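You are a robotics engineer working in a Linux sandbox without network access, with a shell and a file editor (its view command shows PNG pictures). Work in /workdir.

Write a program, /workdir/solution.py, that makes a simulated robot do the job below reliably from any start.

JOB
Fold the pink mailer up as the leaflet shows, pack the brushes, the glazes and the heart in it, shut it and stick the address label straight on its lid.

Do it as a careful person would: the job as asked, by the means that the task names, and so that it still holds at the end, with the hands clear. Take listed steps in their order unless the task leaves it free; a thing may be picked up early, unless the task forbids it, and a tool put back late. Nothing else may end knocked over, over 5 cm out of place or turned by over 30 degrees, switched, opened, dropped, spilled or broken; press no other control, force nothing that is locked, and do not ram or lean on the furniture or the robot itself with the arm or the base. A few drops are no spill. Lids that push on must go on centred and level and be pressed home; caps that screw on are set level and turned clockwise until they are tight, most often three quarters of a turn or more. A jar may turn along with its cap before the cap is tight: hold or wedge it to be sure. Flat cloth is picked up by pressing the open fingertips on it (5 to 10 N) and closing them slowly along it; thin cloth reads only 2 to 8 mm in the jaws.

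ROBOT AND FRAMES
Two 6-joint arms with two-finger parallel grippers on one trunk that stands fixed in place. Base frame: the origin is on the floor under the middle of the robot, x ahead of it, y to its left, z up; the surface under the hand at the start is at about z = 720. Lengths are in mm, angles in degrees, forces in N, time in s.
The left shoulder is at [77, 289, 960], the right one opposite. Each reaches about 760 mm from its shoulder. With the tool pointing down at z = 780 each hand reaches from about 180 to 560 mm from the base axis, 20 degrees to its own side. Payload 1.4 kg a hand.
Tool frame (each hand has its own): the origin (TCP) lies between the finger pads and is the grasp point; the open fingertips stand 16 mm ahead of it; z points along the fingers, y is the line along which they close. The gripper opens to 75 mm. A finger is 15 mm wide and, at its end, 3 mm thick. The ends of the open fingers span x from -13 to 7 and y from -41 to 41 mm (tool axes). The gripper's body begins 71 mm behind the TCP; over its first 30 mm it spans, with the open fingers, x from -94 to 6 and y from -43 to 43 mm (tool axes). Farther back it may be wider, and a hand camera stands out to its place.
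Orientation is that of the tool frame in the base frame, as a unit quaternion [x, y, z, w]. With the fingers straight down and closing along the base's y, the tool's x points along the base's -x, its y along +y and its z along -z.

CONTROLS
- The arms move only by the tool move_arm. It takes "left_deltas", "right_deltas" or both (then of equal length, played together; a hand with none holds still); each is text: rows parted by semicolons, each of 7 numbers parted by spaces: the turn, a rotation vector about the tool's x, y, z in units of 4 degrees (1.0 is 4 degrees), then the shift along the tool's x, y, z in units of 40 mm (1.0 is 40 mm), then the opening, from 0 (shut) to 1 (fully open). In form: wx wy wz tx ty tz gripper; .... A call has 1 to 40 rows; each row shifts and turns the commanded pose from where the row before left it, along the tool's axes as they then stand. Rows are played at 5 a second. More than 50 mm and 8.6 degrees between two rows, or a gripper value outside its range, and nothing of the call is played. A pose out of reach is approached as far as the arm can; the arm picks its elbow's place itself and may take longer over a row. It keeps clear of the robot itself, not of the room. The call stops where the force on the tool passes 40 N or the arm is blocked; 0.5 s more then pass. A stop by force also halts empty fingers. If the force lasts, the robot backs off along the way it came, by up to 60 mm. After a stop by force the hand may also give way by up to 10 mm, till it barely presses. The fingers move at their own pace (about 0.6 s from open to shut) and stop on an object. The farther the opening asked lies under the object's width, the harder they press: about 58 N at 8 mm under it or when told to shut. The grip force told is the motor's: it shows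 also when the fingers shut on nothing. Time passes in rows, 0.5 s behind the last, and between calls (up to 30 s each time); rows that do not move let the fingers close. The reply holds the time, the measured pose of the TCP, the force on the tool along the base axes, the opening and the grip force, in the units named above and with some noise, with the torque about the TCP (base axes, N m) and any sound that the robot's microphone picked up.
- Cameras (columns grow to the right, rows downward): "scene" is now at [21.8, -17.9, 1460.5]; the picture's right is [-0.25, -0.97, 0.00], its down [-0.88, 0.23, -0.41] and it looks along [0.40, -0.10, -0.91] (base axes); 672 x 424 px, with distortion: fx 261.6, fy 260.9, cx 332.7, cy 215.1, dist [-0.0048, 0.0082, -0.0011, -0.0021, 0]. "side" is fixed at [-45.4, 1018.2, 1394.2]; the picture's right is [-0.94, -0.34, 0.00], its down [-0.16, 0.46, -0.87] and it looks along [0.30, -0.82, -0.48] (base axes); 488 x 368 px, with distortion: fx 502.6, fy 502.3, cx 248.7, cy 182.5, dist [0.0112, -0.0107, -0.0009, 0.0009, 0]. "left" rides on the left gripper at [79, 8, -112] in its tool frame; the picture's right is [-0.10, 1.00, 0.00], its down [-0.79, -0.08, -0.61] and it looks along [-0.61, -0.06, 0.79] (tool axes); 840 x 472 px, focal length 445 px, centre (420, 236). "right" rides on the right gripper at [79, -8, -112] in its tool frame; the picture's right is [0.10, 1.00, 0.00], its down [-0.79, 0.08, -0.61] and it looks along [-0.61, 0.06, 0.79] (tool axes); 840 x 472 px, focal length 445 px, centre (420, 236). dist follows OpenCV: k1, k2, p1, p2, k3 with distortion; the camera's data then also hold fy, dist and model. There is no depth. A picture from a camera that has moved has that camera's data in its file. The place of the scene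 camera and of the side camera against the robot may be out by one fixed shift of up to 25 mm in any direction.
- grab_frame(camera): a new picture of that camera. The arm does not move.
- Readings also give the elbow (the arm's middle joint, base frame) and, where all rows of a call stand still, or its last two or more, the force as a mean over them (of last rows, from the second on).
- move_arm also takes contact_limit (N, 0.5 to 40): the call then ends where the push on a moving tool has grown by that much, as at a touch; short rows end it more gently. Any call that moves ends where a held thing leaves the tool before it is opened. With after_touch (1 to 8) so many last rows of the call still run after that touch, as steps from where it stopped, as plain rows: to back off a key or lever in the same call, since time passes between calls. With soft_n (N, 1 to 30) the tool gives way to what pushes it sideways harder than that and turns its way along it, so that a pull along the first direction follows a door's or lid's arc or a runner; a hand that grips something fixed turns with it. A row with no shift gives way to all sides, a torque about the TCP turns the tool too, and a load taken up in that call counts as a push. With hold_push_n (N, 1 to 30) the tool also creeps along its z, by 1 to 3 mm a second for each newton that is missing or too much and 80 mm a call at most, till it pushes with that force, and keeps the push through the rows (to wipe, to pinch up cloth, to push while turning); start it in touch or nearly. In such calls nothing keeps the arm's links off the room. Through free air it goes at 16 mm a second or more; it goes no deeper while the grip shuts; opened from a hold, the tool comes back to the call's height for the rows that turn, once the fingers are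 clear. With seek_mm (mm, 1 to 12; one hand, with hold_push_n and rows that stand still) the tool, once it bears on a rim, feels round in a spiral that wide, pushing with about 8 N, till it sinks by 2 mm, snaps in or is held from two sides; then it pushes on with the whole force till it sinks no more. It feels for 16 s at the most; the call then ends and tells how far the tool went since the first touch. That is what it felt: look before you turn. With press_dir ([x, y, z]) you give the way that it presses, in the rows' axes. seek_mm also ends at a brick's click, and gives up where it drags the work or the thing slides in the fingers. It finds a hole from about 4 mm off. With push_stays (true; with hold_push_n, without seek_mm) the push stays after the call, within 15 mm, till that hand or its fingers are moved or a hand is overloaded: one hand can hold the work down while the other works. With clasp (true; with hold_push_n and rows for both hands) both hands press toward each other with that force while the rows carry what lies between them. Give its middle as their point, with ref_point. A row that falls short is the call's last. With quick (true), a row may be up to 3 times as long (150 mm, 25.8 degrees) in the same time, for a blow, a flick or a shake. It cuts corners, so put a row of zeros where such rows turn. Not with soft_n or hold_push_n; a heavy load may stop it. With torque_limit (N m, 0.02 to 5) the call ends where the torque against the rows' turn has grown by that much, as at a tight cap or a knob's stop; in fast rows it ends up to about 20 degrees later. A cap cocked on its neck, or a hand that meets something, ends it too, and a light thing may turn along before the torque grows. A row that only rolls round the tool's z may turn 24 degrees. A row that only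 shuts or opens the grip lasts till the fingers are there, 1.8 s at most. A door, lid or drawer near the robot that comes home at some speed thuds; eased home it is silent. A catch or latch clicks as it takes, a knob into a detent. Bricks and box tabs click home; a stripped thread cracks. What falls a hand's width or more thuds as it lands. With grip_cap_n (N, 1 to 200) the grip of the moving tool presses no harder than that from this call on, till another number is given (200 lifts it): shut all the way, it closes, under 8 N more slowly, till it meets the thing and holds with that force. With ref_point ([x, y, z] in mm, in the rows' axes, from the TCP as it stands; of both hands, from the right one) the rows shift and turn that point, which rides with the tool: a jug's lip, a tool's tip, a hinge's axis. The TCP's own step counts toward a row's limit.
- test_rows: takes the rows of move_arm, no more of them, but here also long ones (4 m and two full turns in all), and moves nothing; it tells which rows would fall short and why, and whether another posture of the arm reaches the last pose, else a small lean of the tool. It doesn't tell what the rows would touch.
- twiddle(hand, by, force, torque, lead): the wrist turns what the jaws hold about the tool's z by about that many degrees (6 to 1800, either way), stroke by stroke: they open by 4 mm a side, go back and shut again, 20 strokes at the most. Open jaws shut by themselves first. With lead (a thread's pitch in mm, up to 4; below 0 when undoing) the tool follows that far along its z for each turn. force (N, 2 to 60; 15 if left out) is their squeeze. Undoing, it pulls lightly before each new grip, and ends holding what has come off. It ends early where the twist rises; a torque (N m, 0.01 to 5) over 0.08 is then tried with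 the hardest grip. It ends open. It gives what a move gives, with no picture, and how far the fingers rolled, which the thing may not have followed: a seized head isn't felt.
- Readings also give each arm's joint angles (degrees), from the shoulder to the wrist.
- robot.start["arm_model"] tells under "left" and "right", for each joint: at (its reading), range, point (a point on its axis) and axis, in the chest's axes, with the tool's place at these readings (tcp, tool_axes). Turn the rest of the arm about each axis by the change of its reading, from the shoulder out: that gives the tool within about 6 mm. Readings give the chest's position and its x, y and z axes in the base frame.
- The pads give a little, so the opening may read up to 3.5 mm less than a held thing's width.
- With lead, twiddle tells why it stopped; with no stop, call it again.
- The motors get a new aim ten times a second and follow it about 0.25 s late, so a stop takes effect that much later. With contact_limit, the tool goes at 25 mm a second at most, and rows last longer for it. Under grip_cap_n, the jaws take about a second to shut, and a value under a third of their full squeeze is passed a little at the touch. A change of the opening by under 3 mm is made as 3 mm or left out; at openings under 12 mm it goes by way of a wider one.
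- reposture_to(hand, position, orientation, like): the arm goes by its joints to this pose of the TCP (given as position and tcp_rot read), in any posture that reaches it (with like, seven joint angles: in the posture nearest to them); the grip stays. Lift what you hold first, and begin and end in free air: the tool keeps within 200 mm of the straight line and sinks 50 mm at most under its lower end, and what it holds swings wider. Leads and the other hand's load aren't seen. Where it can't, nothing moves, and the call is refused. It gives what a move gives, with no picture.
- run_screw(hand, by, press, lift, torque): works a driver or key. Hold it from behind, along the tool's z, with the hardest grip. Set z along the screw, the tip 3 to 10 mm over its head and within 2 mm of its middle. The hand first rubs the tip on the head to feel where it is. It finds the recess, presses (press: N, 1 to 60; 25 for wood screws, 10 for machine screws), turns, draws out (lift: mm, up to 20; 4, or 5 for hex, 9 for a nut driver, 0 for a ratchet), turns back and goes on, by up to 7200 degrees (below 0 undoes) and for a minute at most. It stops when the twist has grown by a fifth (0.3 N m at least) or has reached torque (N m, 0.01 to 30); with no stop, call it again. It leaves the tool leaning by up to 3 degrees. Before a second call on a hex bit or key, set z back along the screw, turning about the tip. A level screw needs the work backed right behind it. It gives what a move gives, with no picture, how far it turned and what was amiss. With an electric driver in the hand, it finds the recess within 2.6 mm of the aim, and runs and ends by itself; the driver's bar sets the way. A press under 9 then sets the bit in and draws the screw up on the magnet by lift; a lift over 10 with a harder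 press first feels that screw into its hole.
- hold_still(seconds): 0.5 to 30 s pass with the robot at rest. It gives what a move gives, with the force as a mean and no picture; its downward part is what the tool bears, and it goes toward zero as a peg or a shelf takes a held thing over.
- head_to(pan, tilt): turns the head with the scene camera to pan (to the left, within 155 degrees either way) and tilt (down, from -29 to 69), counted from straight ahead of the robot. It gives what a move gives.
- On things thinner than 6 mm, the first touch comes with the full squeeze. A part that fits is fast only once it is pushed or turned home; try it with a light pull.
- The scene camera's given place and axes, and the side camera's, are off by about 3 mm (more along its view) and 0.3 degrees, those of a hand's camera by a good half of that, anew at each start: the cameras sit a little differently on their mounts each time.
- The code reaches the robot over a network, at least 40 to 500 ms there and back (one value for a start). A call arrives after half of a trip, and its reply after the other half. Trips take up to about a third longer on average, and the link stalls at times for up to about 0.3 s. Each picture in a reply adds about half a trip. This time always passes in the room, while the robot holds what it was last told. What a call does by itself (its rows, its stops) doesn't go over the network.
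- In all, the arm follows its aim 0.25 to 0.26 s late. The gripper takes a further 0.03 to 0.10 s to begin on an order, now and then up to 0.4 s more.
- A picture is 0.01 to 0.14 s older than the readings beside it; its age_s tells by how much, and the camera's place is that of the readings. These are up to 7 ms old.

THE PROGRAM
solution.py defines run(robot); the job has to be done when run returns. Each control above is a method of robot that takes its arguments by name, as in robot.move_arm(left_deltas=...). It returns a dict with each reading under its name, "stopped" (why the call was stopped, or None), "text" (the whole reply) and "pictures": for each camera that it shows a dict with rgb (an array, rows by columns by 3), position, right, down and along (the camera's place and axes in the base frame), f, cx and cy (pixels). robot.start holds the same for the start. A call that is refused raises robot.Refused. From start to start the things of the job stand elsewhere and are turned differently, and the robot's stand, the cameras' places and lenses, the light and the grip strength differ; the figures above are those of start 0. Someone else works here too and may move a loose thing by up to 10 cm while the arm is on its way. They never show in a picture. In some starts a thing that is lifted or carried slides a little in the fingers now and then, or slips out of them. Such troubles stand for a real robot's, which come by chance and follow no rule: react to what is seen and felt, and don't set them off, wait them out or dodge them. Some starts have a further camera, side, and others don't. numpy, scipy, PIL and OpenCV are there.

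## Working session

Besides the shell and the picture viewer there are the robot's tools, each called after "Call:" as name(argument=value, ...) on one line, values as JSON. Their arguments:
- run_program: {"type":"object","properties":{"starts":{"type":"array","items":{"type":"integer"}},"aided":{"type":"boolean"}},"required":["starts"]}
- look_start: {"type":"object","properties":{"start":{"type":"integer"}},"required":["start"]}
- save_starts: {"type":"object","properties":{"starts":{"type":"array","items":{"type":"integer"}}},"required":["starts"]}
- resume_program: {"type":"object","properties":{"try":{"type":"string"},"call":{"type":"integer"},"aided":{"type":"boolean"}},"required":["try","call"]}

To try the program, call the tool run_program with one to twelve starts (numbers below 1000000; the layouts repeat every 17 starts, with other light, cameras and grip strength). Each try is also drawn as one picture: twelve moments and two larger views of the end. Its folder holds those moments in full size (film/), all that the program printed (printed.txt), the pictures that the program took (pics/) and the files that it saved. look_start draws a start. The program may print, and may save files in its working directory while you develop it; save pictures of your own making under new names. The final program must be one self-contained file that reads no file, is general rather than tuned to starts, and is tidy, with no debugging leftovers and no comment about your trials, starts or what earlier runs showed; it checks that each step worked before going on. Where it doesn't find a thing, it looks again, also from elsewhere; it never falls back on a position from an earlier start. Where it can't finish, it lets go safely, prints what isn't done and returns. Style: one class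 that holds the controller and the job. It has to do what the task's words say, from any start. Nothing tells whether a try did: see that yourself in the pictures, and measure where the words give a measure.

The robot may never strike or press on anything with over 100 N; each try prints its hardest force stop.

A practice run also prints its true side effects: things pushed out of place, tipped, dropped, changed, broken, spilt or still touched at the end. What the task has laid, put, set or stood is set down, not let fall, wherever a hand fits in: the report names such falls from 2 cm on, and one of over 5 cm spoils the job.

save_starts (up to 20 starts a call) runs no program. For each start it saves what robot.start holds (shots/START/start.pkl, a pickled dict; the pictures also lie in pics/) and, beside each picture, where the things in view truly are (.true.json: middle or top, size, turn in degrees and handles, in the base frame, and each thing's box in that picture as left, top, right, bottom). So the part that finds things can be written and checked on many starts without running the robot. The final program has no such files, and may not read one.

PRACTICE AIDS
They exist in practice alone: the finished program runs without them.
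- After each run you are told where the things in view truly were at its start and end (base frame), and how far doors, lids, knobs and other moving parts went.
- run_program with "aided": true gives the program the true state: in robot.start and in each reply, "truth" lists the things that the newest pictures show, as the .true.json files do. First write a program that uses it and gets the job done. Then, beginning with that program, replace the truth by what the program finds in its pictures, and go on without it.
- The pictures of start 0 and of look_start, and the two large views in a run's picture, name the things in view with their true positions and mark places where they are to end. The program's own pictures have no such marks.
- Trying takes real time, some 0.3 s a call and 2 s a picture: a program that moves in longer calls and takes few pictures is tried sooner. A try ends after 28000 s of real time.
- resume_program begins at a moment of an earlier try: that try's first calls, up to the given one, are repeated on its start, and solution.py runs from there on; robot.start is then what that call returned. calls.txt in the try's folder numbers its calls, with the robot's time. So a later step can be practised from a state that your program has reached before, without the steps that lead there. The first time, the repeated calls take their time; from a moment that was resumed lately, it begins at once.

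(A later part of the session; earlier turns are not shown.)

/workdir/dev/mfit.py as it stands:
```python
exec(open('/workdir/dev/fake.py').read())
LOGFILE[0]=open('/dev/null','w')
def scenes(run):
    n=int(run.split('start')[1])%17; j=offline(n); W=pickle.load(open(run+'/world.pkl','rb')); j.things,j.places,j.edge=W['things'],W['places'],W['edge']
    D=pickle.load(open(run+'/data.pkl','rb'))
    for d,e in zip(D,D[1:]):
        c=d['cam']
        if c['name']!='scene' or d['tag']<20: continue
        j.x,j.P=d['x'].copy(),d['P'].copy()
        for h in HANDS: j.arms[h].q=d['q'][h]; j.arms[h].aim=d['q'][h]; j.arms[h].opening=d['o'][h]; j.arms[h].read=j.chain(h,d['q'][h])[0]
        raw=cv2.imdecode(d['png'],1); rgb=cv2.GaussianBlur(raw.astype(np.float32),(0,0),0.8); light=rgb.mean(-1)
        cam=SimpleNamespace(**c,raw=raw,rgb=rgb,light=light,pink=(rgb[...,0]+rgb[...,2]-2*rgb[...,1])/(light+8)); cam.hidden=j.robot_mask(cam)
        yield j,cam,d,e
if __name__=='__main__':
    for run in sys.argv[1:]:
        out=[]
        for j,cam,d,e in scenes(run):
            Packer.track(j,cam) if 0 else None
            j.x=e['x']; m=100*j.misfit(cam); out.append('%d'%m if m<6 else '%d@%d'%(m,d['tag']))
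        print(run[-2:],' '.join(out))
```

```bash
cd /workdir; cat dev/c2_see.py; cat dev/edge.py
```

```text
    # ------------------------------------------------------------ pictures

    def shot(self, name):
        """A new picture, with its camera's data and the measures of colour that are used."""
        return self.develop(name, self.robot.grab_frame(camera=name)['pictures'][name])

    def develop(self, name, picture):
        R = Rotation.from_matrix(np.array([picture[k] for k in ('right', 'down', 'along')]).T).as_matrix()
        rgb = cv2.GaussianBlur(picture['rgb'].astype(np.float32), (0, 0), 0.8)
        light = rgb.mean(-1)
        cam = SimpleNamespace(
            name=name, told=pose(picture['position'], R), fx=picture['f'], fy=picture.get('fy', picture['f']),
            cx=picture['cx'], cy=picture['cy'], dist=picture.get('dist'), raw=picture['rgb'], rgb=rgb,
            light=light, pink=(rgb[..., 0] + rgb[..., 2] - 2 * rgb[..., 1]) / (light + 8))
        if name in HANDS:
            arm = self.arms[name]
            cam.q, cam.way, cam.load = arm.q, arm.way, self.load(name, arm.q)
        cam.hidden = self.robot_mask(cam)
        return cam

    def camera(self, cam, x=None):
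        """The true pose of a picture's camera."""
        e = (self.x if x is None else x)[ERRORS[cam.name]]
        if cam.name == 'scene':
            return pose(cam.told[:3, 3] + e[:3], turn(e[3:]) @ cam.told[:3, :3])
        return self.offset(cam.name, cam.q, e, cam.way, cam.load) @ cam.told @ nudge(e[11:17])

    def robot_mask(self, cam):
        """Where the robot may hide things in a picture."""
        T, mask = self.camera(cam), np.zeros(cam.light.shape, np.uint8)
        solids = [[(x, y, z) for x in (-100, 158) for y in (-480, 480) for z in (830, 900)]]
        for hand, arm in self.arms.items():
            for side in (-1, 1):
                solids.append(apply(self.tool(hand), [(x, side * (arm.opening / 2 + y), z) for z, back, thick in FINGER
                                                      for x in (back - 2, 9) for y in (-2, thick + 2)]))
            solids.append(apply(self.tool(hand), [(x, y, z) for x in (-95, 9) for y in (-50, 50) for z in (-50, -90)]))
            if hand != cam.name:
                p = self.chain(hand, arm.q)[1]
                solids.append(apply(self.tool(hand), [(x, y, z) for x in (0, 98) for y in (-22, 22) for z in (-104, -140)]))
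                for centre in np.concatenate([np.linspace(p[a], p[b], 12) for a, b in ((0, 2), (2, 3), (3, 4))]):
                    uv, depth = project(cam, T, centre)
                    if depth > 60 and np.abs(uv).max() < 3000:
                        cv2.circle(mask, (int(uv[0]), int(uv[1])), int(cam.fx * 62 / depth), 1, -1)
        for corners in solids:
            uv, depth = project(cam, T, np.array(corners, float))
            if (depth > 15).sum() > 3:
                cv2.fillConvexPoly(mask, cv2.convexHull(np.int32(np.clip(uv[depth > 15], -9999, 9999))), 1)
        return mask.astype(np.float32)

    # ------------------------------------------------------------ following the mailer

    def box(self, x=None):
        x = self.x if x is None else x
        return pose([x[0], x[1], TABLE], rz(x[2]))

    def angles(self, x=None):
        return dict(zip(CREASES, (self.x if x is None else x)[FOLDS]))

    def assume(self, index, value, spread):
        """Replaces one entry of the estimate."""
        self.x[index] = value
        self.P[index, :] = self.P[:, index] = 0
        self.P[index, index] = spread ** 2

    def expect(self, angles, spread):
        for name, angle in angles.items():
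            self.assume(FOLDS.start + CREASES.index(name), angle, spread)

    def loosen(self, shift, swing):
        """Allows for the mailer having slid."""
        self.P[BOX, BOX] += np.diag([shift, shift, swing]) ** 2.0

    def silhouette(self, cam, T, poses):
        """The mailer as a camera at T, in the mailer's frame, would see it."""
        mask = np.zeros(cam.light.shape, np.uint8)
        for name, panel in PANELS.items():
            for z in (0.0, CARD):
                uv, depth = project(cam, T, apply(poses[name], [(*p, z) for p in panel[3]]))
                if depth.min() > 10:
                    cv2.fillPoly(mask, [np.round(uv * 8).astype(np.int32)], 1, shift=3)
        return mask.astype(np.float32)

    def outline(self, cam, T, poses):
        """Points of the mailer's outline in a picture: panel, place in the blank, pixel and normal."""
        mask, found = self.silhouette(cam, T, poses), []
        for k, name in enumerate(PANELS):
            points, normals = RIMS[name]
            eye = apply(inverse(poses[name]), T[:3, 3])
            points = points + [0, 0, CARD / 2 * np.sign(eye[2] - CARD / 2)]
            uv, depth = project(cam, T, apply(poses[name], points))
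            along = project(cam, T, apply(poses[name], points + np.cross(normals, [0, 0, 1])))[0] - uv
            out = project(cam, T, apply(poses[name], points + normals))[0] - uv
            n = np.c_[along[:, 1], -along[:, 0]] / (np.linalg.norm(along, axis=1)[:, None] + 1e-9)
            n *= np.sign((n * out).sum(1))[:, None]
            gap = (2 + 3.5 * cam.fx / np.maximum(depth, 30))[:, None]
            keep = ((depth > 30) & (sample(mask, uv + n * gap, 1) < 0.1) & (sample(mask, uv + n * 2 * gap, 1) < 0.1)
                    & (sample(mask, uv - n * 3, 0) > 0.9) & (sample(cam.hidden, uv, 1) < 0.1))
            found.append((np.full(keep.sum(), k), points[keep], uv[keep], n[keep]))
        return [np.concatenate(part) for part in zip(*found)]

    @staticmethod
    def pink_edges(cam, uv, n, reach):
        """Along each normal the nearest step from pink to something that is neither pink nor the robot."""
        widest = np.ceil(reach.max())
        t = np.arange(-widest - 3, widest + 3.1, 0.5)
        line = uv[:, None] + n[:, None] * t[None, :, None]
        pink, light = sample(cam.pink, line), sample(cam.light, line)
        inner, outer, t = pink[:, :-12], pink[:, 12:], t[6:-6]
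        step = (pink * light)[:, 4:-8] - (pink * light)[:, 8:-4]
        good = ((inner > 0.15) & (inner - outer > 0.2) & (outer < 0.12) & (light[:, 12:] > 0.55 * light[:, :-12])
                & (np.abs(t) <= reach[:, None]))
        score = np.where(good, step * (1 - 0.4 * np.abs(t) / reach[:, None]), 0)
        best = np.nan_to_num(score).argmax(1)
        return score[np.arange(len(best)), best] > 4, uv + n * t[best][:, None]

    def track(self, cam, rounds=9):
        """Fits the estimate to the mailer's outline in a picture. Returns False, and leaves it, if that fails."""
        start, prior = np.r_[self.x, np.zeros(6)], np.diag(np.r_[np.zeros(STATES), SHOT_SPREAD] ** 2)
        prior[:STATES, :STATES] = self.P
        x, known = start.copy(), np.linalg.inv(prior)
        for turn_no in range(rounds):
            uv, n, J = self.outline_slopes(cam, x)
            if len(uv) < 12:
                return True
            doubt = np.sqrt(np.einsum('ij,jk,ik->i', J, prior, J))
            reach = np.clip(2.5 * doubt * 0.62 ** turn_no, 3, 70)
            found, seen = self.pink_edges(cam, uv, n, reach)
            miss = ((seen - uv) * n).sum(1)
            weight = found / (1 + (miss / (0.35 * reach)) ** 2) / np.maximum(1.5, 0.3 * reach) ** 2
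            P = np.linalg.inv(known + J.T @ (J * weight[:, None]))
            x += P @ (known @ (start - x) + J.T @ (weight * miss))
        agree = (found & (np.abs(miss) < 2)).mean()
        self.tracked(cam, len(uv), agree, x[:STATES])
        if agree < 0.3:
            return len(uv) < 40
        self.x, self.P = x[:STATES], P[:STATES, :STATES]
        for hand, arm in self.arms.items():
            arm.goal = self.offset(hand, arm.aim) @ self.chain(hand, arm.aim)[0]
        return True

    def outline_slopes(self, cam, x):
        """The outline at an estimate, and how far it moves along its normals with each entry."""
        def view(x):
            return inverse(self.box(x)) @ self.camera(cam, x) @ nudge(x[STATES:])

        T, poses = view(x), panel_poses(self.angles(x))
        panel, points, uv, n = self.outline(cam, T, poses)
        frames = np.array(list(poses.values()))[panel]
        places = np.einsum('nij,nj->ni', frames[:, :3, :3], points) + frames[:, :3, 3]
        J = np.zeros((len(uv), len(x)))
        for i in np.r_[BOX, ERRORS[cam.name], STATES:len(x)]:
            other = x.copy()
            other[i] += 0.01
            J[:, i] = ((project(cam, view(other), places)[0] - uv) * n).sum(1) / 0.01
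        for k, name in enumerate(PANELS):
            while PANELS[name][0] and (panel == k).any():
                parent, point, axis, _ = PANELS[name]
                axis, arm = poses[parent][:3, :3] @ [*axis, 0], places[panel == k] - apply(poses[parent], [*point, 1])
                moved = project(cam, T, places[panel == k] + np.radians(0.1) * np.cross(axis, arm))[0]
                J[panel == k, FOLDS.start + CREASES.index(name)] = ((moved - uv[panel == k]) * n[panel == k]).sum(1) * 10
                name = parent
        return uv, n, J

    def top_view(self, cam, image, frame, half, scale, height=0.0):
        """A picture redrawn as seen from above, on a plane of a frame; `scale` is mm a pixel."""
        X, Y = np.meshgrid(np.arange(-half[0], half[0] + 0.1, scale), np.arange(-half[1], half[1] + 0.1, scale))
        uv, depth = project(cam, self.camera(cam), apply(frame, np.stack([X, Y, np.full_like(X, height)], -1)))
        uv[depth < 20] = -99
        uv = np.clip(uv, -99, 9999).astype(np.float32)
        return cv2.remap(image, uv[..., 0], uv[..., 1], cv2.INTER_LINEAR)

    @staticmethod
    def votes(cam):
        """1 where a picture shows pink, -1 where it clearly shows something else, 0 where that is open."""
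        return np.float32(np.where(cam.pink > 0.17, 1.0, np.where(cam.light > 60, -1.0, 0.0)) * (1 - cam.hidden))

    def misfit(self, cam):
        """The share of the mailer's picture in which the estimate and the pink disagree."""
        T, votes = inverse(self.box()) @ self.camera(cam), self.votes(cam)
        shape = self.silhouette(cam, T, panel_poses(self.angles()))
        size = np.ones((1 + 2 * int(6 * cam.fx / np.linalg.norm(T[:3, 3])),) * 2)
        patches = cv2.connectedComponents(cv2.morphologyEx(np.uint8(votes > 0), cv2.MORPH_OPEN, size))[1]
        joined = np.isin(patches, np.setdiff1d(patches[shape > 0], 0))
        stray, missing = (joined & (cv2.dilate(shape, size) == 0)).sum(), ((votes < 0) & (cv2.erode(shape, size) > 0)).sum()
        return (stray + missing * (0.4 if self.stowed else 1)) / max(shape.sum(), 1)

    def search_mailer(self, cam, swing):
        """Seeks the mailer, folded as it is, over the whole table and within a swing of its turn."""
        frame, half, scale = pose([400, 0, TABLE]), (620, 780), 5.0
        view, poses = self.top_view(cam, self.votes(cam), frame, half, scale), panel_poses(self.angles())
        eye, best = self.camera(cam)[:3, 3] - self.box()[:3, 3], (-1.0, None)
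        for yaw in self.x[2] + np.arange(-swing, swing + 1, 3):
            shape = np.zeros((141, 141), np.uint8)
            for name, panel in PANELS.items():
                p = apply(pose(R=rz(yaw)) @ poses[name], [(*corner, 0) for corner in panel[3]])
                corners = (p + (p - eye) * p[:, 2:] / (eye[2] - p[:, 2:]))[:, :2] / scale + 70
                cv2.fillPoly(shape, [np.round(corners * 8).astype(np.int32)], 1, shift=3)
            shape = np.float32(2.0 * shape - cv2.dilate(shape, np.ones((9, 9))))
            _, score, _, (u, v) = cv2.minMaxLoc(cv2.matchTemplate(view, shape / np.abs(shape).sum(), cv2.TM_CCORR))
            best = max(best, (score, [400 - half[0] + (u + 70) * scale, -half[1] + (v + 70) * scale, wrap(yaw)]))
        self.note('searched', best[0], best[1])
        for i, spread in enumerate((12, 12, 3)):
            self.assume(i, best[1][i], spread)
        return best[0] > 0.3

    def gauge(self, cam, name):
        """Corrects a crease's angle if another one fits the pink in a picture better. Returns whether it did."""
        T, votes, folds = inverse(self.box()) @ self.camera(cam), self.votes(cam), self.angles()
        angles = np.arange(*SPANS.get(name.split()[-1], (0, 111)), 4.0)
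        fit = np.array([(votes * self.silhouette(cam, T, panel_poses({**folds, name: a}))).sum() for a in angles])
        panel = 2500 * (cam.fx / np.linalg.norm(T[:3, 3])) ** 2
        likely = angles[fit >= fit.max() - 15 - 0.2 * min(np.ptp(fit), panel)]
        self.note('gauge', name, 'expected %.0f' % folds[name], 'likely', likely[[0, -1]], 'range %.0f' % np.ptp(fit))
        wrong = np.abs(likely - folds[name]).min() > 4
        if wrong:
            self.expect({name: angles[fit.argmax()]}, 6)
        return wrong

    # ------------------------------------------------------------ finding the other things

    @staticmethod
    def paint(look, yaw, scale, slant, ground):
        """A thing as it is redrawn from above, and the area to compare. `slant` is where its sides show."""
        size = int(np.linalg.norm(look[0], axis=1).max() / scale) + 1
        image, area = np.full((2 * size + 1, 2 * size + 1, 3), ground, np.uint8), np.zeros((2 * size + 1,) * 2, np.uint8)

        def fill(canvas, outline, colour, shift=0.0):
            corners = (outline @ rz(yaw)[:2, :2].T + shift) / scale + size
            cv2.fillPoly(canvas, [np.round(corners * 16).astype(np.int32)], colour, cv2.LINE_8, 4)

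        fill(area, look[0], 1)
        for outline, colour, height in look[1:]:
            for depth in np.arange(0, height, scale):
                fill(image, outline, np.multiply(colour, 0.6 if sum(colour) > 200 else 0.8).tolist(), slant * depth)
        for outline, colour, _ in look[1:]:
            fill(image, outline, colour)
        return cv2.GaussianBlur(image.astype(np.float32), (0, 0), 0.8), area.astype(np.float32)

    def screens(self, name):
        """The outlines of what may hide one of the goods or be taken for it: the panels, and the goods packed before it."""
        for panel, T in panel_poses(self.angles()).items():
            yield apply(self.box() @ T, [(*corner, 0) for corner in PANELS[panel][3]])
        for other in list(GOODS)[:list(GOODS).index(name)]:
            if other in self.stowed:
                yield apply(self.place_of(other), [(*corner, 0) for corner in oblong(GOODS[other].length, GOODS[other].width)])

    def match(self, cam, name, frame, reach, yaws, scale, ground):
        """The best likeness of a thing whose top lies in the plane of a frame, and its pose there."""
        eye = apply(inverse(frame), self.camera(cam)[:3, 3])
        half = (np.linalg.norm(LOOKS[name][0], axis=1).max() // scale + 1 + np.ceil(np.divide(reach, scale))) * scale
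        seen = np.float32(self.top_view(cam, 1 - cam.hidden, frame, half, scale) > 0.99)
        for p in self.screens(name) if name in GOODS else ():
            p = apply(inverse(frame), p)
            if p[:, 2].max() > -8:
                high = np.clip(p[:, 2:], 0, 0.9 * eye[2])
                corners = (p + (p - eye) * high / (eye[2] - high))[:, :2]
                cv2.fillPoly(seen, [np.round((corners + half) / scale).astype(np.int32)], 0)

        def shades(rgb):
            """The box of brushes is glossy, so only its hue counts."""
            return 128 * (rgb + 8) / (rgb.mean(-1, keepdims=True) + 8) if name == 'brushes' else rgb

        def sums(image, template):
            return cv2.matchTemplate(image, template, cv2.TM_CCORR).astype(float)

        view = (shades(self.top_view(cam, cam.rgb, frame, half, scale)) - 128) * seen[..., None]
        channels, squares, best = cv2.split(view), (view ** 2).sum(-1), (-1.0, frame)
        for yaw in yaws:
            image, area = self.paint(LOOKS[name], yaw, scale, eye[:2] / eye[2], ground)
            image = (shades(image) - shades(image)[area > 0].mean(0)) * area[..., None]
            count = np.maximum(sums(seen, area), 1)
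            view_sum = np.array([sums(channel, area) for channel in channels])
            image_sum = np.array([sums(seen, channel) for channel in cv2.split(image)])
            both = sums(view, image) - (view_sum * image_sum).sum(0) / count
            view_spread = sums(squares, area) - (view_sum ** 2).sum(0) / count
            image_spread = sums(seen, (image ** 2).sum(-1)) - (image_sum ** 2).sum(0) / count
            whole = (image ** 2).sum()
            score = both / np.sqrt(np.maximum(view_spread, 0.15 * whole) * np.maximum(image_spread, 0.7 * whole))
            v, u = np.unravel_index(score.argmax(), score.shape)
            if score[v, u] > best[0]:
                shift = (np.array([u, v]) - (np.array(score.shape[::-1]) - 1) / 2) * scale
                best = (score[v, u], frame @ pose([*shift, 0], rz(yaw)))
        return best

    def locate(self, cam, name, frame, reach, swing, ground):
        """Seeks a thing within a reach and a swing of a frame, coarsely and then finely."""
        fine = np.linalg.norm(self.camera(cam)[:3, 3] - frame[:3, 3]) / cam.fx * 0.7
        coarse = max(np.ptp(LOOKS[name][0], axis=0).min() / 24, 1.4 * fine)
        frame = self.match(cam, name, frame, np.multiply(reach, (1, 1)), np.arange(-swing, swing + 1, 6), coarse, ground)[1]
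        frame = self.match(cam, name, frame, (2 * coarse,) * 2, np.arange(-6, 6.1, 2), (coarse * fine) ** 0.5, ground)[1]
        return self.match(cam, name, frame, (coarse,) * 2, np.arange(-1.5, 1.6, 0.5), fine, ground)

    def keep(self, name, T):
        """Notes where the top of a thing is, and the room that it takes up."""
        self.places[name] = T
        self.stowed.pop(name, None)
        if name in GOODS and self.over_tray(T[:3, 3]):
            self.stowed[name] = inverse(self.box()) @ T
            self.things.pop(name, None)
        elif name in GOODS:
            self.things[name] = block(T, GOODS[name].length, GOODS[name].width, -GOODS[name].height, 0)
        elif name == 'leaflet':
            self.things[name] = prism(T @ pose(R=rx(-25)), oblong(440, 300, 150), -200, 310)
        else:
            self.things[name] = prism(T, *{'board': (oblong(174, 244), -BOARD, 0), 'label': (oblong(56, 82), -4, 3),
                                           'feeder': (oblong(124, 122, 45), -FEEDER, 0)}[name])

    def find_things(self, cam):
        """Finds the furnishings, the board, the goods and the feeder in a picture of the whole table."""
        view = self.top_view(cam, cam.rgb * (1 - cam.hidden[..., None]), pose([550, 0, TABLE]), (350, 900), 5.0)
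        x, y, light = np.arange(200, 901, 5), np.arange(-900, 901, 5), view.mean(-1)
        green = (view[..., 1] - view[..., 0]) / (light + 8)
        table, wood = (green > 0) & (light > 60), (green < -0.1) & (view[..., 2] < 0.9 * view[..., 1])
        middle, far = np.abs(y) < 450, x > 450
        off = (table[middle].sum(0) < 0.15 * wood[middle].sum(0)) & (x < 450)
        self.edge = x[off].max(initial=0) + 5
        bare = table[:, far].sum(1) < 0.1 * (light[:, far] > 0).sum(1)
        for hand, s in SIDE.items():
            side = np.abs(y[bare & (-s * y > 400)]).min(initial=900) + 30
            self.things[hand + ' furniture'] = block(pose([800, -s * (side + 300), 0]), 800, 600, 0, 900 if s < 0 else 2000)
        for name, centre, top, reach, swing, ground in (
                ('leaflet', (720, 0), 0, (300, 250), 42, GREEN), ('feeder', (420, -420), FEEDER, 280, 66, GREEN),
                ('glazes', (450, 330), BOARD + GOODS['glazes'].height, 330, 180, WOOD)):
            score, T = self.locate(cam, name, pose([*centre, TABLE + top], rz(-90)), reach, swing, ground)
            self.note('found', name, '%.2f' % score, T[:3, 3])
            if score < 0.5:
                return False
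            self.keep(name, T)
        self.keep('label', self.places['feeder'])
        board = pose([0, 0, -GOODS['glazes'].height]) @ self.places['glazes']
        self.keep('board', self.locate(cam, 'board', board, 60, 18, GREEN)[1])
        for name, y in (('brushes', 75), ('heart', -75)):
            self.keep(name, board @ pose([0, y, GOODS[name].height], rz(-90 * (name == 'heart'))))
            self.seek(cam, name, 60, 180)
        return True

    def place_of(self, name):
        """The pose of a thing's top, as it was last seen; what lies in the tray goes along with it."""
        return self.box() @ self.stowed[name] if name in self.stowed else self.places[name]

    def over_tray(self, point):
        return (np.abs(apply(inverse(self.box()), point)[:2]) < (98, 62)).all()

    def ground(self, point):
        """The height over the table, and the colour, of what lies under a point."""
        if self.over_tray(point):
            return CARD, SHADED_PINK
        return (BOARD, WOOD) if distance(self.things['board'], np.array([*point[:2], TABLE + 1])) < 0 else (0, GREEN)

    def seek(self, cam, name, reach, swing, centre=None):
        """Looks in a picture for one of the goods, within a reach of a centre or of where it was. Returns whether it is there."""
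        last, found = self.place_of(name), [(0.0, None)]
        centre = last[:3, 3] if centre is None else centre
        for height, colour in {self.ground(centre)} if reach < 100 else {(CARD, SHADED_PINK), (BOARD, WOOD), (0, GREEN)}:
            frame = pose([*centre[:2], TABLE + height + GOODS[name].height], last[:3, :3])
            score, T = self.locate(cam, name, frame, reach, swing, colour)
            found.append((score - 0.15 * (self.ground(T[:3, 3])[0] != height) - (T[0, 3] < self.edge - 10), T))
        score, T = max(found, key=lambda entry: entry[0])
        self.note('seek', cam.name, name, '%.2f' % score, T is not None and difference(T, last)[[0, 1, 5]])
        if score < (0.45 if reach < 50 else 0.55):
            return False
        self.keep(name, T)
        return True
exec(open('/workdir/dev/mfit.py').read().split("if __name__")[0].replace("d['tag']<20","not 15<d['tag']<34"))
ims=[]
for run in sys.argv[1:]:
    for j,cam,d,e in scenes(run):
        j.x=e['x']
        view=j.top_view(cam,cam.rgb*(1-cam.hidden[...,None]),pose([550,0,TABLE]),(350,900),5.0)
        light=view.mean(-1); green=(view[...,1]-view[...,0])/(light+8); ok=(light>50)&(np.abs(np.arange(-900,901,5))<450)[:,None]
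        print(run[-6:],'edge',j.edge,'green pct',np.percentile(green[ok][:],[5,25,50,75,90]).round(2).tolist(),'near',np.percentile(green[:,:20][ok[:,:20]],[10,50,90]).round(2).tolist())
        ims.append(np.uint8(view.transpose(1,0,2)[::-1,::-1])); break
ims+=[0*ims[0]]*(-len(ims)%3)
cv2.imwrite('/tmp/m.png',np.vstack([np.hstack(ims[i:i+3]) for i in range(0,len(ims),3)])[...,::-1])
```

```bash
cd /workdir; cat dev/c0_head.py
```

```text
"""Fold a roll-end mailer, pack it, shut it and label it, with two soft arms and their cameras."""
import re
from contextlib import suppress
from itertools import chain, islice
from types import SimpleNamespace

import cv2
import numpy as np
from scipy.ndimage import map_coordinates
from scipy.spatial.distance import cdist
from scipy.spatial.transform import Rotation

HANDS = ('left', 'right')
OTHER = {'left': 'right', 'right': 'left'}
SIDE = {'left': -1, 'right': 1}     # sign of the mailer's X on each hand's side
TABLE = 720.0                       # height of the table top
CARD = 2.5                          # thickness of the card
TIP = 16.0                          # the fingertips stand this far ahead of the TCP
PINCH = 56.0                        # the opening with which the fingers come down over a standing panel
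APART = 30.0                        # the arms are kept this far apart, unless the robot asks for more
DOWN = np.diag([-1.0, 1.0, -1.0])   # tool pointing down, camera toward the robot
STIFFNESS = np.array([80, 80, 80, 10, 10, 10.0])            # of the joints, N m a radian
FRICTION = np.array([0.2, 0.6, 0.48, 0.25, 0.2, 0.22])      # degrees by which the joints trail
# A finger from its tip backward: z, the x of its sloping back, its thickness. Its front is at x = 7.
FINGER = ((16, -4, 2), (8, -11, 3.5), (0, -18, 5), (-9, -27, 7), (-19, -38, 11), (-30, -50, 15),
          (-38, -72, 18), (-46, -95, 21), (-58, -95, 22))


class Failed(Exception):
    """A step of the job could not be done."""


# ---------------------------------------------------------------- geometry

def unit(v):
    v = np.asarray(v, float)
    return v / np.linalg.norm(v)


def turn(vector):
    """Rotation matrix of a rotation vector in degrees."""
    return cv2.Rodrigues(np.radians(np.asarray(vector, float)))[0]


def rx(a):
    return turn([a, 0, 0])


def ry(a):
    return turn([0, a, 0])


def rz(a):
    return turn([0, 0, a])


def rotvec(R):
    return np.degrees(Rotation.from_matrix(R).as_rotvec())


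def pose(p=(0, 0, 0), R=np.eye(3)):
    T = np.eye(4)
    T[:3, :3], T[:3, 3] = R, p
    return T


def inverse(T):
    return pose(-T[:3, :3].T @ T[:3, 3], T[:3, :3].T)


def about(point, R):
    """The motion that turns by R about a point."""
    return pose(point - R @ point, R)


def apply(T, points):
    return np.asarray(points, float) @ T[:3, :3].T + T[:3, 3]


def nudge(v):
    return pose(v[:3], turn(v[3:6]))


def difference(A, B):
    """Shift and turn that lead from pose B to pose A, along the outer axes."""
    return np.r_[A[:3, 3] - B[:3, 3], rotvec(A[:3, :3] @ B[:3, :3].T)]


def blend(A, B, share):
    d = difference(B, A) * share
    return pose(A[:3, 3] + d[:3], turn(d[3:]) @ A[:3, :3])


def between(A, B, step, swing):
    """Poses after A up to B, at most `step` mm and `swing` degrees apart."""
    d = difference(B, A)
    n = int(max(1, np.ceil(np.linalg.norm(d[:3]) / step), np.ceil(np.linalg.norm(d[3:]) / swing)))
    return [blend(A, B, i / n) for i in range(1, n + 1)]


def wrap(angle, period=360.0):
    return (angle + period / 2) % period - period / 2


def project(cam, T, points):
    """Pixels and depths of points, seen by a camera at pose T."""
    c = (points - T[:3, 3]) @ T[:3, :3]
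    depth = np.maximum(c[..., 2], 1.0)
    x, y = c[..., 0] / depth, c[..., 1] / depth
    if cam.dist is not None:
        k1, k2, p1, p2, k3 = cam.dist
        r2 = np.minimum(x * x + y * y, 4.0)
        k = 1 + r2 * (k1 + r2 * (k2 + r2 * k3))
        x, y = (x * k + 2 * p1 * x * y + p2 * (r2 + 2 * x * x),
                y * k + 2 * p2 * x * y + p1 * (r2 + 2 * y * y))
    return np.stack([cam.fx * x + cam.cx, cam.fy * y + cam.cy], -1), c[..., 2]


def sample(image, uv, outside=np.nan):
    return map_coordinates(image, [uv[..., 1], uv[..., 0]], order=1, cval=outside)


def prism(T, outline, low, high):
    """A convex, anticlockwise outline drawn out along the z of a frame."""
    corners = np.array(outline, float)
    edges = np.roll(corners, -1, 0) - corners
    normals = edges[:, ::-1] * [1, -1] / np.linalg.norm(edges, axis=1)[:, None]
    return SimpleNamespace(T=T, normals=normals, limits=(normals * corners).sum(1), low=low, high=high)


def oblong(length, width, y=0.0):
    return np.array([(1, -1), (1, 1), (-1, 1), (-1, -1)]) * [length / 2, width / 2] + [0, y]


def disc(radius, x=0.0):
    t = np.linspace(0, 2 * np.pi, 24, endpoint=False)
    return np.c_[x + radius * np.cos(t), radius * np.sin(t)]


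def block(T, length, width, low, high):
    return prism(T, oblong(length, width), low, high)


def distance(solid, points):
    p = (points - solid.T[:3, 3]) @ solid.T[:3, :3]
    across = (p[..., :2] @ solid.normals.T - solid.limits).max(-1)
    up = np.maximum(solid.low - p[..., 2], p[..., 2] - solid.high)
    return np.where((across > 0) & (up > 0), np.hypot(across, up), np.maximum(across, up))


PLATE = block(pose([-42, 0, 0]), 400, 960, 802, 903)        # the slab that the arms stand on


def tilted(forward, leftward, twist):
    """The tool pointing down, twisted about the vertical, its fingers then swung forward and to the left."""
    return turn([leftward, -forward, 0]) @ rz(twist) @ DOWN


def hand_shape(opening):
    """Balls (x, y, z, radius) that cover the hand, in the tool's frame."""
    balls = [(x, s * (opening / 2 + y), z, 0)
             for z, back, thick in FINGER for x in np.linspace(back, 7, 2 + int(-back / 24))
             for s in (-1, 1) for y in (0, thick)]
    balls += [(x, y, -62, 6) for x in (-89, -45, 0) for y in (-44, 44)]
    balls += [(x, y, -84, 15) for x in (-79, -44, -9) for y in (-28, 0, 28)]
    balls += [(-44, 0, -118, 34), (-44, 0, -142, 34), (10, 0, -122, 16), (45, 0, -125, 18), (76, 0, -122, 26)]
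    return np.array(balls, float)


SHUT_TIP = np.array([(x, s * np.interp(-z, -np.array(FINGER)[:, 0], np.array(FINGER)[:, 2]), z)
                     for z in np.arange(TIP, -46, -2) for s in (-1, 1)
                     for x in (7, np.interp(-z, -np.array(FINGER)[:, 0], np.array(FINGER)[:, 1]))])


# ---------------------------------------------------------------- the mailer
# Its frame: origin on the table under the middle of the floor, X to the right, Y toward the lid.

def make_panels():
    """Each panel: parent, a point on its crease, the crease's direction, outline in the flat blank."""
    def whole(half):
        return half + [(-x, y) for x, y in half[::-1]]

    panels = {
        'floor': (None, (0, 0), (1, 0), whole([(98.2, -59), (98.2, 59)])),
        'front': ('floor', (0, -59), (-1, 0),
                  whole([(4, -111.5), (9, -115.5), (11, -121.9), (95, -121.9), (95, -59)])),
        'back': ('floor', (0, 59), (1, 0), whole([(95, 59), (95, 122)])),
        'lid': ('back', (0, 122), (1, 0), whole([(87.7, 122), (87.7, 236.5)])),
        'flap': ('lid', (0, 236.5), (1, 0),
                 whole([(82.7, 236.5), (82.7, 273), (80, 283), (72, 291.3), (61, 294.2)])),
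    }
    ear = [(95, 62), (146, 62), (150, 66), (150, 104), (124, 118.3), (95, 120)]
    for hand, s in SIDE.items():
        for name, parent, x, outline in (
                ('front ear', 'front', 95, [(x, -y) for x, y in ear[::-1]]),
                ('back ear', 'back', 95, ear),
                ('outer', 'floor', 98.2, [(98.2, -60.5), (161.2, -60.5), (161.2, 60.5), (98.2, 60.5)]),
                ('top', hand + ' outer', 161.2,
                 [(161.2, -56.7), (168.2, -56.4), (168.2, 56.4), (161.2, 56.7)]),
                ('inner', hand + ' top', 168.2,
                 [(168.2, -56.4), (229.3, -53.5), (229.3, 53.5), (168.2, 56.4)]),
                ('wing', 'lid', 87.7, [(87.7, 124), (97, 126.3), (105, 130), (115, 138), (128.3, 152.7),
                                       (141.1, 174.5), (141.1, 212), (87.7, 230.5)])):
            panels[f'{hand} {name}'] = (parent, (s * x, 0), (0, -s), [(s * u, v) for u, v in outline][::s])
    return panels


def rim_points(outline, spacing=4.0):
    """Points along an anticlockwise outline, with their outward normals."""
    points, normals = [], []
    corners = np.array(outline, float)
    for a, b in zip(corners, np.roll(corners, -1, 0)):
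        length = np.linalg.norm(b - a)
        d = (b - a) / length
        for t in np.linspace(2, length - 2, int(length / spacing)):
            points.append([*(a + d * t), CARD / 2])
            normals.append([d[1], -d[0], 0])
    return np.array(points), np.array(normals)


PANELS = make_panels()
CREASES = [name for name in PANELS if name != 'floor']
WALL = {hand: [f'{hand} {part}' for part in ('outer', 'top', 'inner', 'front ear', 'back ear')] for hand in HANDS}
HULLS = {name: prism(None, cv2.convexHull(np.float32(panel[3]))[:, 0], 0, CARD) for name, panel in PANELS.items()}
SPANS = {'back': (0, 93), 'outer': (0, 90), 'inner': (0, 125), 'lid': (-58, 91)}     # the angles that creases may have
SHUT = {'lid': 90, 'flap': 89}
RIMS = {name: rim_points(panel[3]) for name, panel in PANELS.items()}


def crease_frame(name):
    """A frame on a panel's crease in the flat blank: x along the crease, y across the panel."""
    _, point, axis, _ = PANELS[name]
    return pose([*point, CARD / 2], rz(np.degrees(np.arctan2(axis[1], axis[0]))))


def spring(name, angle):
    """The torque in N mm with which a crease resists being bent this far for the first time."""
    length = np.ptp(apply(inverse(crease_frame(name)), [(*p, 0) for p in PANELS[name][3]])[:, 0])
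    return 0.017 * length * (8.4 + 0.4 * angle)


def panel_poses(angles):
    """For each panel the motion that takes it from the flat blank to its place at these crease angles."""
    poses = {'floor': np.eye(4)}
    for name in CREASES:
        parent, point, axis, _ = PANELS[name]
        R = turn(np.array([*axis, 0]) * angles.get(name, 0.0))
        poses[name] = poses[parent] @ about(np.array([*point, CARD / 2]), R)
    return poses


# The stages of rolling a side wall: the angles of its three creases, how far from its crease a finger bears on the
# inner wall, about how far the jaws are open, and the push across that wall and along it.
CURL = np.array([(0, 0, 0, 45, 0, 0.5, 2), (20, 8, 22, 45, 0, 1, 1), (42, 16, 26, 45, 40, 1, 0),
                 (65, 16, 32, 44, 70, 0.5, 0), (84, 18, 38, 42, 66, 0.3, 0), (84, 28, 62, 36, 52, 2, 0),
                 (86, 32, 90, 32, 38, 3, 0), (89, 35, 114, 30, 25, 2.5, 0), (90, 55, 123, 28, 10, 1, 0)])

# Where the mailer is best placed for a step: its x, y and turn (for the left hand; mirrored for the right one), and how
# much each may differ. Then spots beside it (X toward the working hand, Y) with the least x that keeps that hand off the
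# robot and the most distance from its shoulder.
WISHES = {
    'back ear': ((400, -40, -90), (60, 110, 25), [(150, 90, 300, 500)]),
    'front': ((395, -40, -78), (50, 110, 25), [(40, -122, 262, 470)]),
    'overfold': ((385, -40, -66), (60, 110, 14), [(40, -60, 280, 500)]),
    'front ear': ((400, -40, -104), (60, 110, 18), [(150, -60, 290, 500)]),
    'side': ((400, -40, -90), (60, 110, 25), [(230, 0, 290, 470), (330, 0, 250, 999)]),
    'back': ((400, -40, -90), (50, 110, 25), [(95, 100, 440, 468)]),
    'first wall': ((400, -40, -90), (50, 110, 15), [(-95, 100, 452, 468), (95, -120, 256, 999), (330, 10, 250, 999)]),
    'second wall': ((410, -40, -90), (50, 110, 15), [(95, -120, 256, 999), (330, 10, 250, 999)]),
    'lid': ((412, -30, -90), (25, 70, 8), [(30, -130, 275, 999)]),
}

# The goods: their measures (the jaws close across the width), where along their length they are gripped, and in the
# tray their turn, the row in which they are set down, the row to which they are then nudged and the line to stay behind.
GOODS = {
    'brushes': SimpleNamespace(length=130, width=28, height=16, handle=0, yaw=0, row=10, end=43.5, line=26),
    'glazes': SimpleNamespace(length=112, width=26, height=18, handle=0, yaw=0, row=1, end=16.5, line=1),
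    'heart': SimpleNamespace(length=49, width=54, height=17, handle=-10, yaw=90, row=-24, end=-24, line=-55),
}
OVERVIEW = (270, 310, 380)          # from how far a hand's camera sees the whole tray
LABEL = pose([22, 2, 65.5])         # the label's place on the lid
NIP = np.array([0, -27.0, 0])       # where the fingertips pinch the label
VIEW = pose([30, 0, -70])           # from a grip back to where the hand's camera sees the whole thing between the fingers


# ---------------------------------------------------------------- how things look from above

WHITE, WOOD, DARK, GREEN = (205, 203, 190), (140, 103, 62), (48, 50, 52), (115, 128, 125)
PINK, SHADED_PINK = (185, 120, 125), (128, 80, 84)


def make_looks():
    """Each thing: the area that is compared, then its patches as outline, colour and the height of their sides."""
    t = np.linspace(0, 2 * np.pi, 60, endpoint=False)
    heart = 1.69 * np.c_[5 * np.cos(2 * t) - 13 * np.cos(t) + 2 * np.cos(3 * t) + np.cos(4 * t) - 2.54, 16 * np.sin(t) ** 3]
    pots = list(zip((-43, -14.3, 14.3, 43), ((165, 50, 42), (212, 175, 35), (62, 130, 65), (48, 88, 155))))
    label = [(oblong(50, 76), WHITE, 0), (oblong(37, 13, -22), (120, 120, 112), 0)]
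    label += [(oblong(length, 4.5, y) + [length / 2 - 21, 0], (140, 138, 130), 0)
              for length, y in ((30, 29), (31, 16), (40, 7), (41, -2))]
    return {
        'brushes': [oblong(148, 46), (oblong(130, 28), (55, 92, 145), 16), (oblong(113, 9), (115, 135, 165), 0)],
        'glazes': [oblong(128, 42), *[(disc(13, x), WHITE, 18) for x, _ in pots], *[(disc(8.8, x), c, 0) for x, c in pots]],
        'heart': [disc(38, -2), (heart, WHITE, 17)],
        'board': [np.r_[oblong(210, 280)[[0, 1, 2, 3, 0]], oblong(140, 205)[[0, 1, 2, 3, 0]]], (oblong(170, 240), WOOD, 10)],
        'label': [oblong(62, 88), *label],
        'feeder': [oblong(160, 190, 30), (oblong(120, 110, 49), DARK, 75), *label],
        'leaflet': [oblong(480, 44, -8), (oblong(420, 60, 30), WHITE, 0)],
    }


LOOKS = make_looks()
BOARD, FEEDER = 10.0, 75.0      # heights of the goods' board and of the label's feeder


# ---------------------------------------------------------------- what is estimated
# One Gaussian estimate holds the mailer's place and creases and the errors of the cameras and arms.

BOX = slice(0, 3)
FOLDS = slice(3, 3 + len(CREASES))
ERRORS = {'scene': slice(FOLDS.stop, FOLDS.stop + 6),
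          'left': slice(FOLDS.stop + 6, FOLDS.stop + 26),
          'right': slice(FOLDS.stop + 26, FOLDS.stop + 46)}
STATES = ERRORS['right'].stop
SCENE_SPREAD = [12, 12, 15, 0.3, 0.3, 0.3]
# An arm's errors: six joint offsets, shift and tilt of its base, the camera's mount, sag of the wrist.
ARM_SPREAD = [0.7, 0.8, 0.6, 3, 2.5, 3, 9, 4, 2, 0.5, 0.6, 1.5, 1.5, 2.5, 0.2, 0.2, 0.2, 0.02, 0.2, 0.4]
SHOT_SPREAD = [0.4, 0.4, 0.4, 0.08, 0.08, 0.08]     # what differs from one picture to the next
```

```bash
cd /workdir; cat dev/mfit.py | head -40; ls runs | tail -15; ls shots; cat dev/c1_arm.py
```

```text
exec(open('/workdir/dev/fake.py').read())
LOGFILE[0]=open('/dev/null','w')
def scenes(run):
    n=int(run.split('start')[1])%17; j=offline(n); W=pickle.load(open(run+'/world.pkl','rb')); j.things,j.places,j.edge=W['things'],W['places'],W['edge']
    D=pickle.load(open(run+'/data.pkl','rb'))
    for d,e in zip(D,D[1:]):
        c=d['cam']
        if c['name']!='scene' or d['tag']<20: continue
        j.x,j.P=d['x'].copy(),d['P'].copy()
        for h in HANDS: j.arms[h].q=d['q'][h]; j.arms[h].aim=d['q'][h]; j.arms[h].opening=d['o'][h]; j.arms[h].read=j.chain(h,d['q'][h])[0]
        raw=cv2.imdecode(d['png'],1); rgb=cv2.GaussianBlur(raw.astype(np.float32),(0,0),0.8); light=rgb.mean(-1)
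        cam=SimpleNamespace(**c,raw=raw,rgb=rgb,light=light,pink=(rgb[...,0]+rgb[...,2]-2*rgb[...,1])/(light+8)); cam.hidden=j.robot_mask(cam)
        yield j,cam,d,e
if __name__=='__main__':
    for run in sys.argv[1:]:
        out=[]
        for j,cam,d,e in scenes(run):
            Packer.track(j,cam) if 0 else None
            j.x=e['x']; m=100*j.misfit(cam); out.append('%d'%m if m<6 else '%d@%d'%(m,d['tag']))
        print(run[-2:],' '.join(out))
074_start39
075_start29
076_start32
077_start29
077_start31
077_start32
077_start33
077_start35
077_start36
077_start37
077_start38
077_start39
077_start40
077_start41
077_start43
0
1
10
11
12
13
14
15
16
2
3
4
5
6
7
8
9


class Packer:
    """The controller of the two arms, and the job."""

    def __init__(self, robot):
        self.robot = robot
        self.random = np.random.default_rng(0)
        self.things, self.places = {}, {}   # the solids to keep clear of, and the poses of things' tops
        self.stowed = {}                    # the poses, in the mailer's frame, of the goods that lie in the tray
        self.leeway = 0.0                   # how far the thing that is being packed may stay short of its row
        self.edge = 0.0                     # x of the table's near edge
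        self.carrier = None                 # the hand that has the mailer in its jaws
        self.apart = APART
        self.unfinished = set()             # the creases whose bending was broken off
        self.clicks = 0                     # how many clicks have been heard
        self.label_laid = False             # whether the label has been brought down on the lid
        self.label_off = None               # by how many mm and degrees it was then seen off its place
        self.planned = np.eye(4)            # the mailer's pose for which the present step was planned
        self.room, self.least = 9.0, 0.1    # the least room in the plans made so far, and the least that will do
        self.arms = {hand: self.read_model(robot.start, hand) for hand in HANDS}
        self.take(robot.start)
        self.x = np.zeros(STATES)
        spread = np.zeros(STATES)
        spread[ERRORS['scene']] = SCENE_SPREAD
        for hand in HANDS:
            spread[ERRORS[hand]] = ARM_SPREAD
        self.P = np.diag(np.maximum(spread, 0.01) ** 2)
        for hand, arm in self.arms.items():
            arm.grip = min(1.0, arm.opening / 75)
            self.resync(hand)

    # ------------------------------------------------------------ kinematics

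    @staticmethod
    def read_model(start, hand):
        """The arm's measures, from its joints as they stand when all of them read zero."""
        model, used = start['arm_model'][hand], [0, 1, 3, 4, 5, 6]
        T, p = pose(start['chest position']), []
        for i in used:
            p.append(apply(T, model['point'][i]))
            T = T @ about(np.array(model['point'][i]), turn(unit(model['axis'][i]) * -model['at'][i]))
        tcp, fore = apply(T, model['tcp']), p[3] - p[2]
        return SimpleNamespace(
            limits=np.array(model['range'])[used], base=np.r_[p[0][:2], p[1][2]],
            links=np.array([p[1][0] - p[0][0], p[2][2] - p[1][2], np.linalg.norm(fore), p[5][2] - p[3][2]]),
            bend=np.arctan2(-fore[0], fore[2]), wrist=np.array([p[5][0] - tcp[0], 0, -abs(tcp[1] - p[4][1])]),
            q=None, way=np.zeros(6), cargo=np.zeros((0, 4)), retreat=[])

    def take(self, reply):
        """Keeps the readings of a reply."""
        self.reply = reply
        for hand, arm in self.arms.items():
            q = np.array(reply[hand + '_joint angles'])[[0, 1, 3, 4, 5, 6]]
            if arm.q is not None:
                arm.way = np.where(np.abs(q - arm.q) > 0.25, np.sign(q - arm.q), arm.way)
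            arm.q = q
            arm.read = pose(reply[hand + '_position'], Rotation.from_quat(reply[hand + '_tcp_rot']).as_matrix())
            arm.opening, arm.squeeze = reply[hand + '_opening'], reply[hand + '_finger_force']
            arm.force = np.array(reply[hand + '_contact_force'])

    def chain(self, hand, q):
        """The tool's pose and the joints' places and axes, for one or many sets of joint angles."""
        arm, s = self.arms[hand], SIDE[hand]
        a = np.moveaxis(np.radians(q), -1, 0)[..., None]
        up, sin, cos = np.array([0, 0, 1.0]), np.sin(a), np.cos(a)
        out, side = cos[0] * [1, 0, 0] + sin[0] * [0, s, 0], cos[0] * [0, s, 0] - sin[0] * [1, 0, 0]
        points = [arm.base + 0 * out, arm.base + arm.links[0] * out]
        for length, pitch in zip(arm.links[1:], (a[1], a[1] + a[2] - arm.bend, a[1] + a[2] + a[3])):
            link, across = np.sin(pitch) * out + np.cos(pitch) * up, np.cos(pitch) * out - np.sin(pitch) * up
            points.append(points[-1] + length * link)
        z = sin[4] * link + cos[4] * side
        x = cos[5] * across - sin[5] * (cos[4] * link - sin[4] * side)
        T = np.zeros(z.shape[:-1] + (4, 4))
        T[..., :3, :3] = np.stack([x, np.cross(z, x), z], -1)
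        T[..., :3, 3], T[..., 3, 3] = points[-1] - T[..., :3, :3] @ arm.wrist, 1
        return T, np.stack(points + points[-1:], -2), s * np.stack([up + 0 * z, side, side, side, across, z], -2)

    def solve(self, hand, T):
        """Joint angles for one or many poses, and how many degrees are left to the nearest limit."""
        arm, mirror = self.arms[hand], np.array([1, SIDE[hand], 1])
        w = (T[..., :3, 3] + T[..., :3, :3] @ arm.wrist - arm.base) * mirror
        q1 = np.arctan2(w[..., 1], w[..., 0])
        (xo, xs, xu), (zo, zs, zu) = [
            (v[..., 0] * np.cos(q1) + v[..., 1] * np.sin(q1), v[..., 1] * np.cos(q1) - v[..., 0] * np.sin(q1), v[..., 2])
            for v in (T[..., :3, 0] * mirror, T[..., :3, 2] * mirror)]
        q5, pitch = np.arccos(np.clip(zs, -1, 1)), np.arctan2(zo, zu) % (2 * np.pi)
        sin, cos = np.sin(pitch), np.cos(pitch)
        q6 = np.arctan2(xs * np.sin(q5) - (xo * sin + xu * cos) * zs, xo * cos - xu * sin)
        offset, upper, fore, last = arm.links
        r, h = np.hypot(w[..., 0], w[..., 1]) - offset - last * sin, w[..., 2] - last * cos
        span = (r * r + h * h - upper ** 2 - fore ** 2) / (2 * upper * fore)
        elbow = np.arccos(np.clip(span, -1, 1))
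        q2 = np.arctan2(r, h) - np.arctan2(fore * np.sin(elbow), upper + fore * np.cos(elbow))
        q = np.degrees(np.stack([q1, q2, elbow + arm.bend, pitch - q2 - elbow - arm.bend, q5, q6], -1))
        margin = np.minimum(q - arm.limits[:, 0], arm.limits[:, 1] - q).min(-1)
        return q, np.minimum(margin, (0.97 - span) * 100)

    def load(self, hand, q):
        """Roughly the torques of the arm's own weight about its joints, in N m."""
        T, p, axes = self.chain(hand, q)
        torque = np.zeros(6)
        for centre, mass, last in (((p[1] + p[2]) / 2, 1.4, 2), ((p[2] + p[3]) / 2, 1.0, 3),
                                   (p[4] - 40 * SIDE[hand] * axes[4], 0.8, 4), (apply(T, [-44, 0, -100]), 0.7, 6)):
            moment = np.cross(centre - p[:last], [0, 0, -0.00981 * mass])
            torque[:last] += (moment * axes[:last]).sum(1)
        return torque - [0, 10, 5, 0.5, 0, 0]

    def flaws(self, hand, errors, load, way=0.0):
        """How the arm's base truly stands, and what the joints truly have beyond their readings."""
        sag = load * [0, 0.035 + errors[17], 0, 0.7 + errors[18], 0.4 + errors[19], 0]
        play = way * np.array([0.11, 0.03, 0, 0.01, 0.05, 0.04])
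        tilt = turn([errors[9] - 0.35 * SIDE[hand], errors[10] - 1.0, 0])
        return pose(errors[6:9]) @ about(self.arms[hand].base - [0, 0, 41], tilt), errors[:6] + sag - play

    def offset(self, hand, q, errors=None, way=0.0, load=None):
        """The motion that leads from where the tool is read to where it truly is."""
        base, more = self.flaws(hand, self.x[ERRORS[hand]] if errors is None else errors,
                                self.load(hand, q) if load is None else load, way)
        true, read = self.chain(hand, np.array([q + more, q]))[0]
        return base @ true @ inverse(read)

    def tool(self, hand):
        """The best estimate of where the tool truly is."""
        arm = self.arms[hand]
        return self.offset(hand, arm.q, way=arm.way) @ arm.read

    def joints_for(self, hand, goal):
        """Joint readings at which the tool truly is at the goal, and the margin to the limits."""
        errors = self.x[ERRORS[hand]]
        q, margin = self.solve(hand, inverse(self.flaws(hand, errors, np.zeros(6))[0]) @ goal)
        q = q - self.flaws(hand, errors, self.load(hand, q - errors[:6]))[1]
        return q, self.solve(hand, self.chain(hand, q)[0])[1] if margin > -3 else margin
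```

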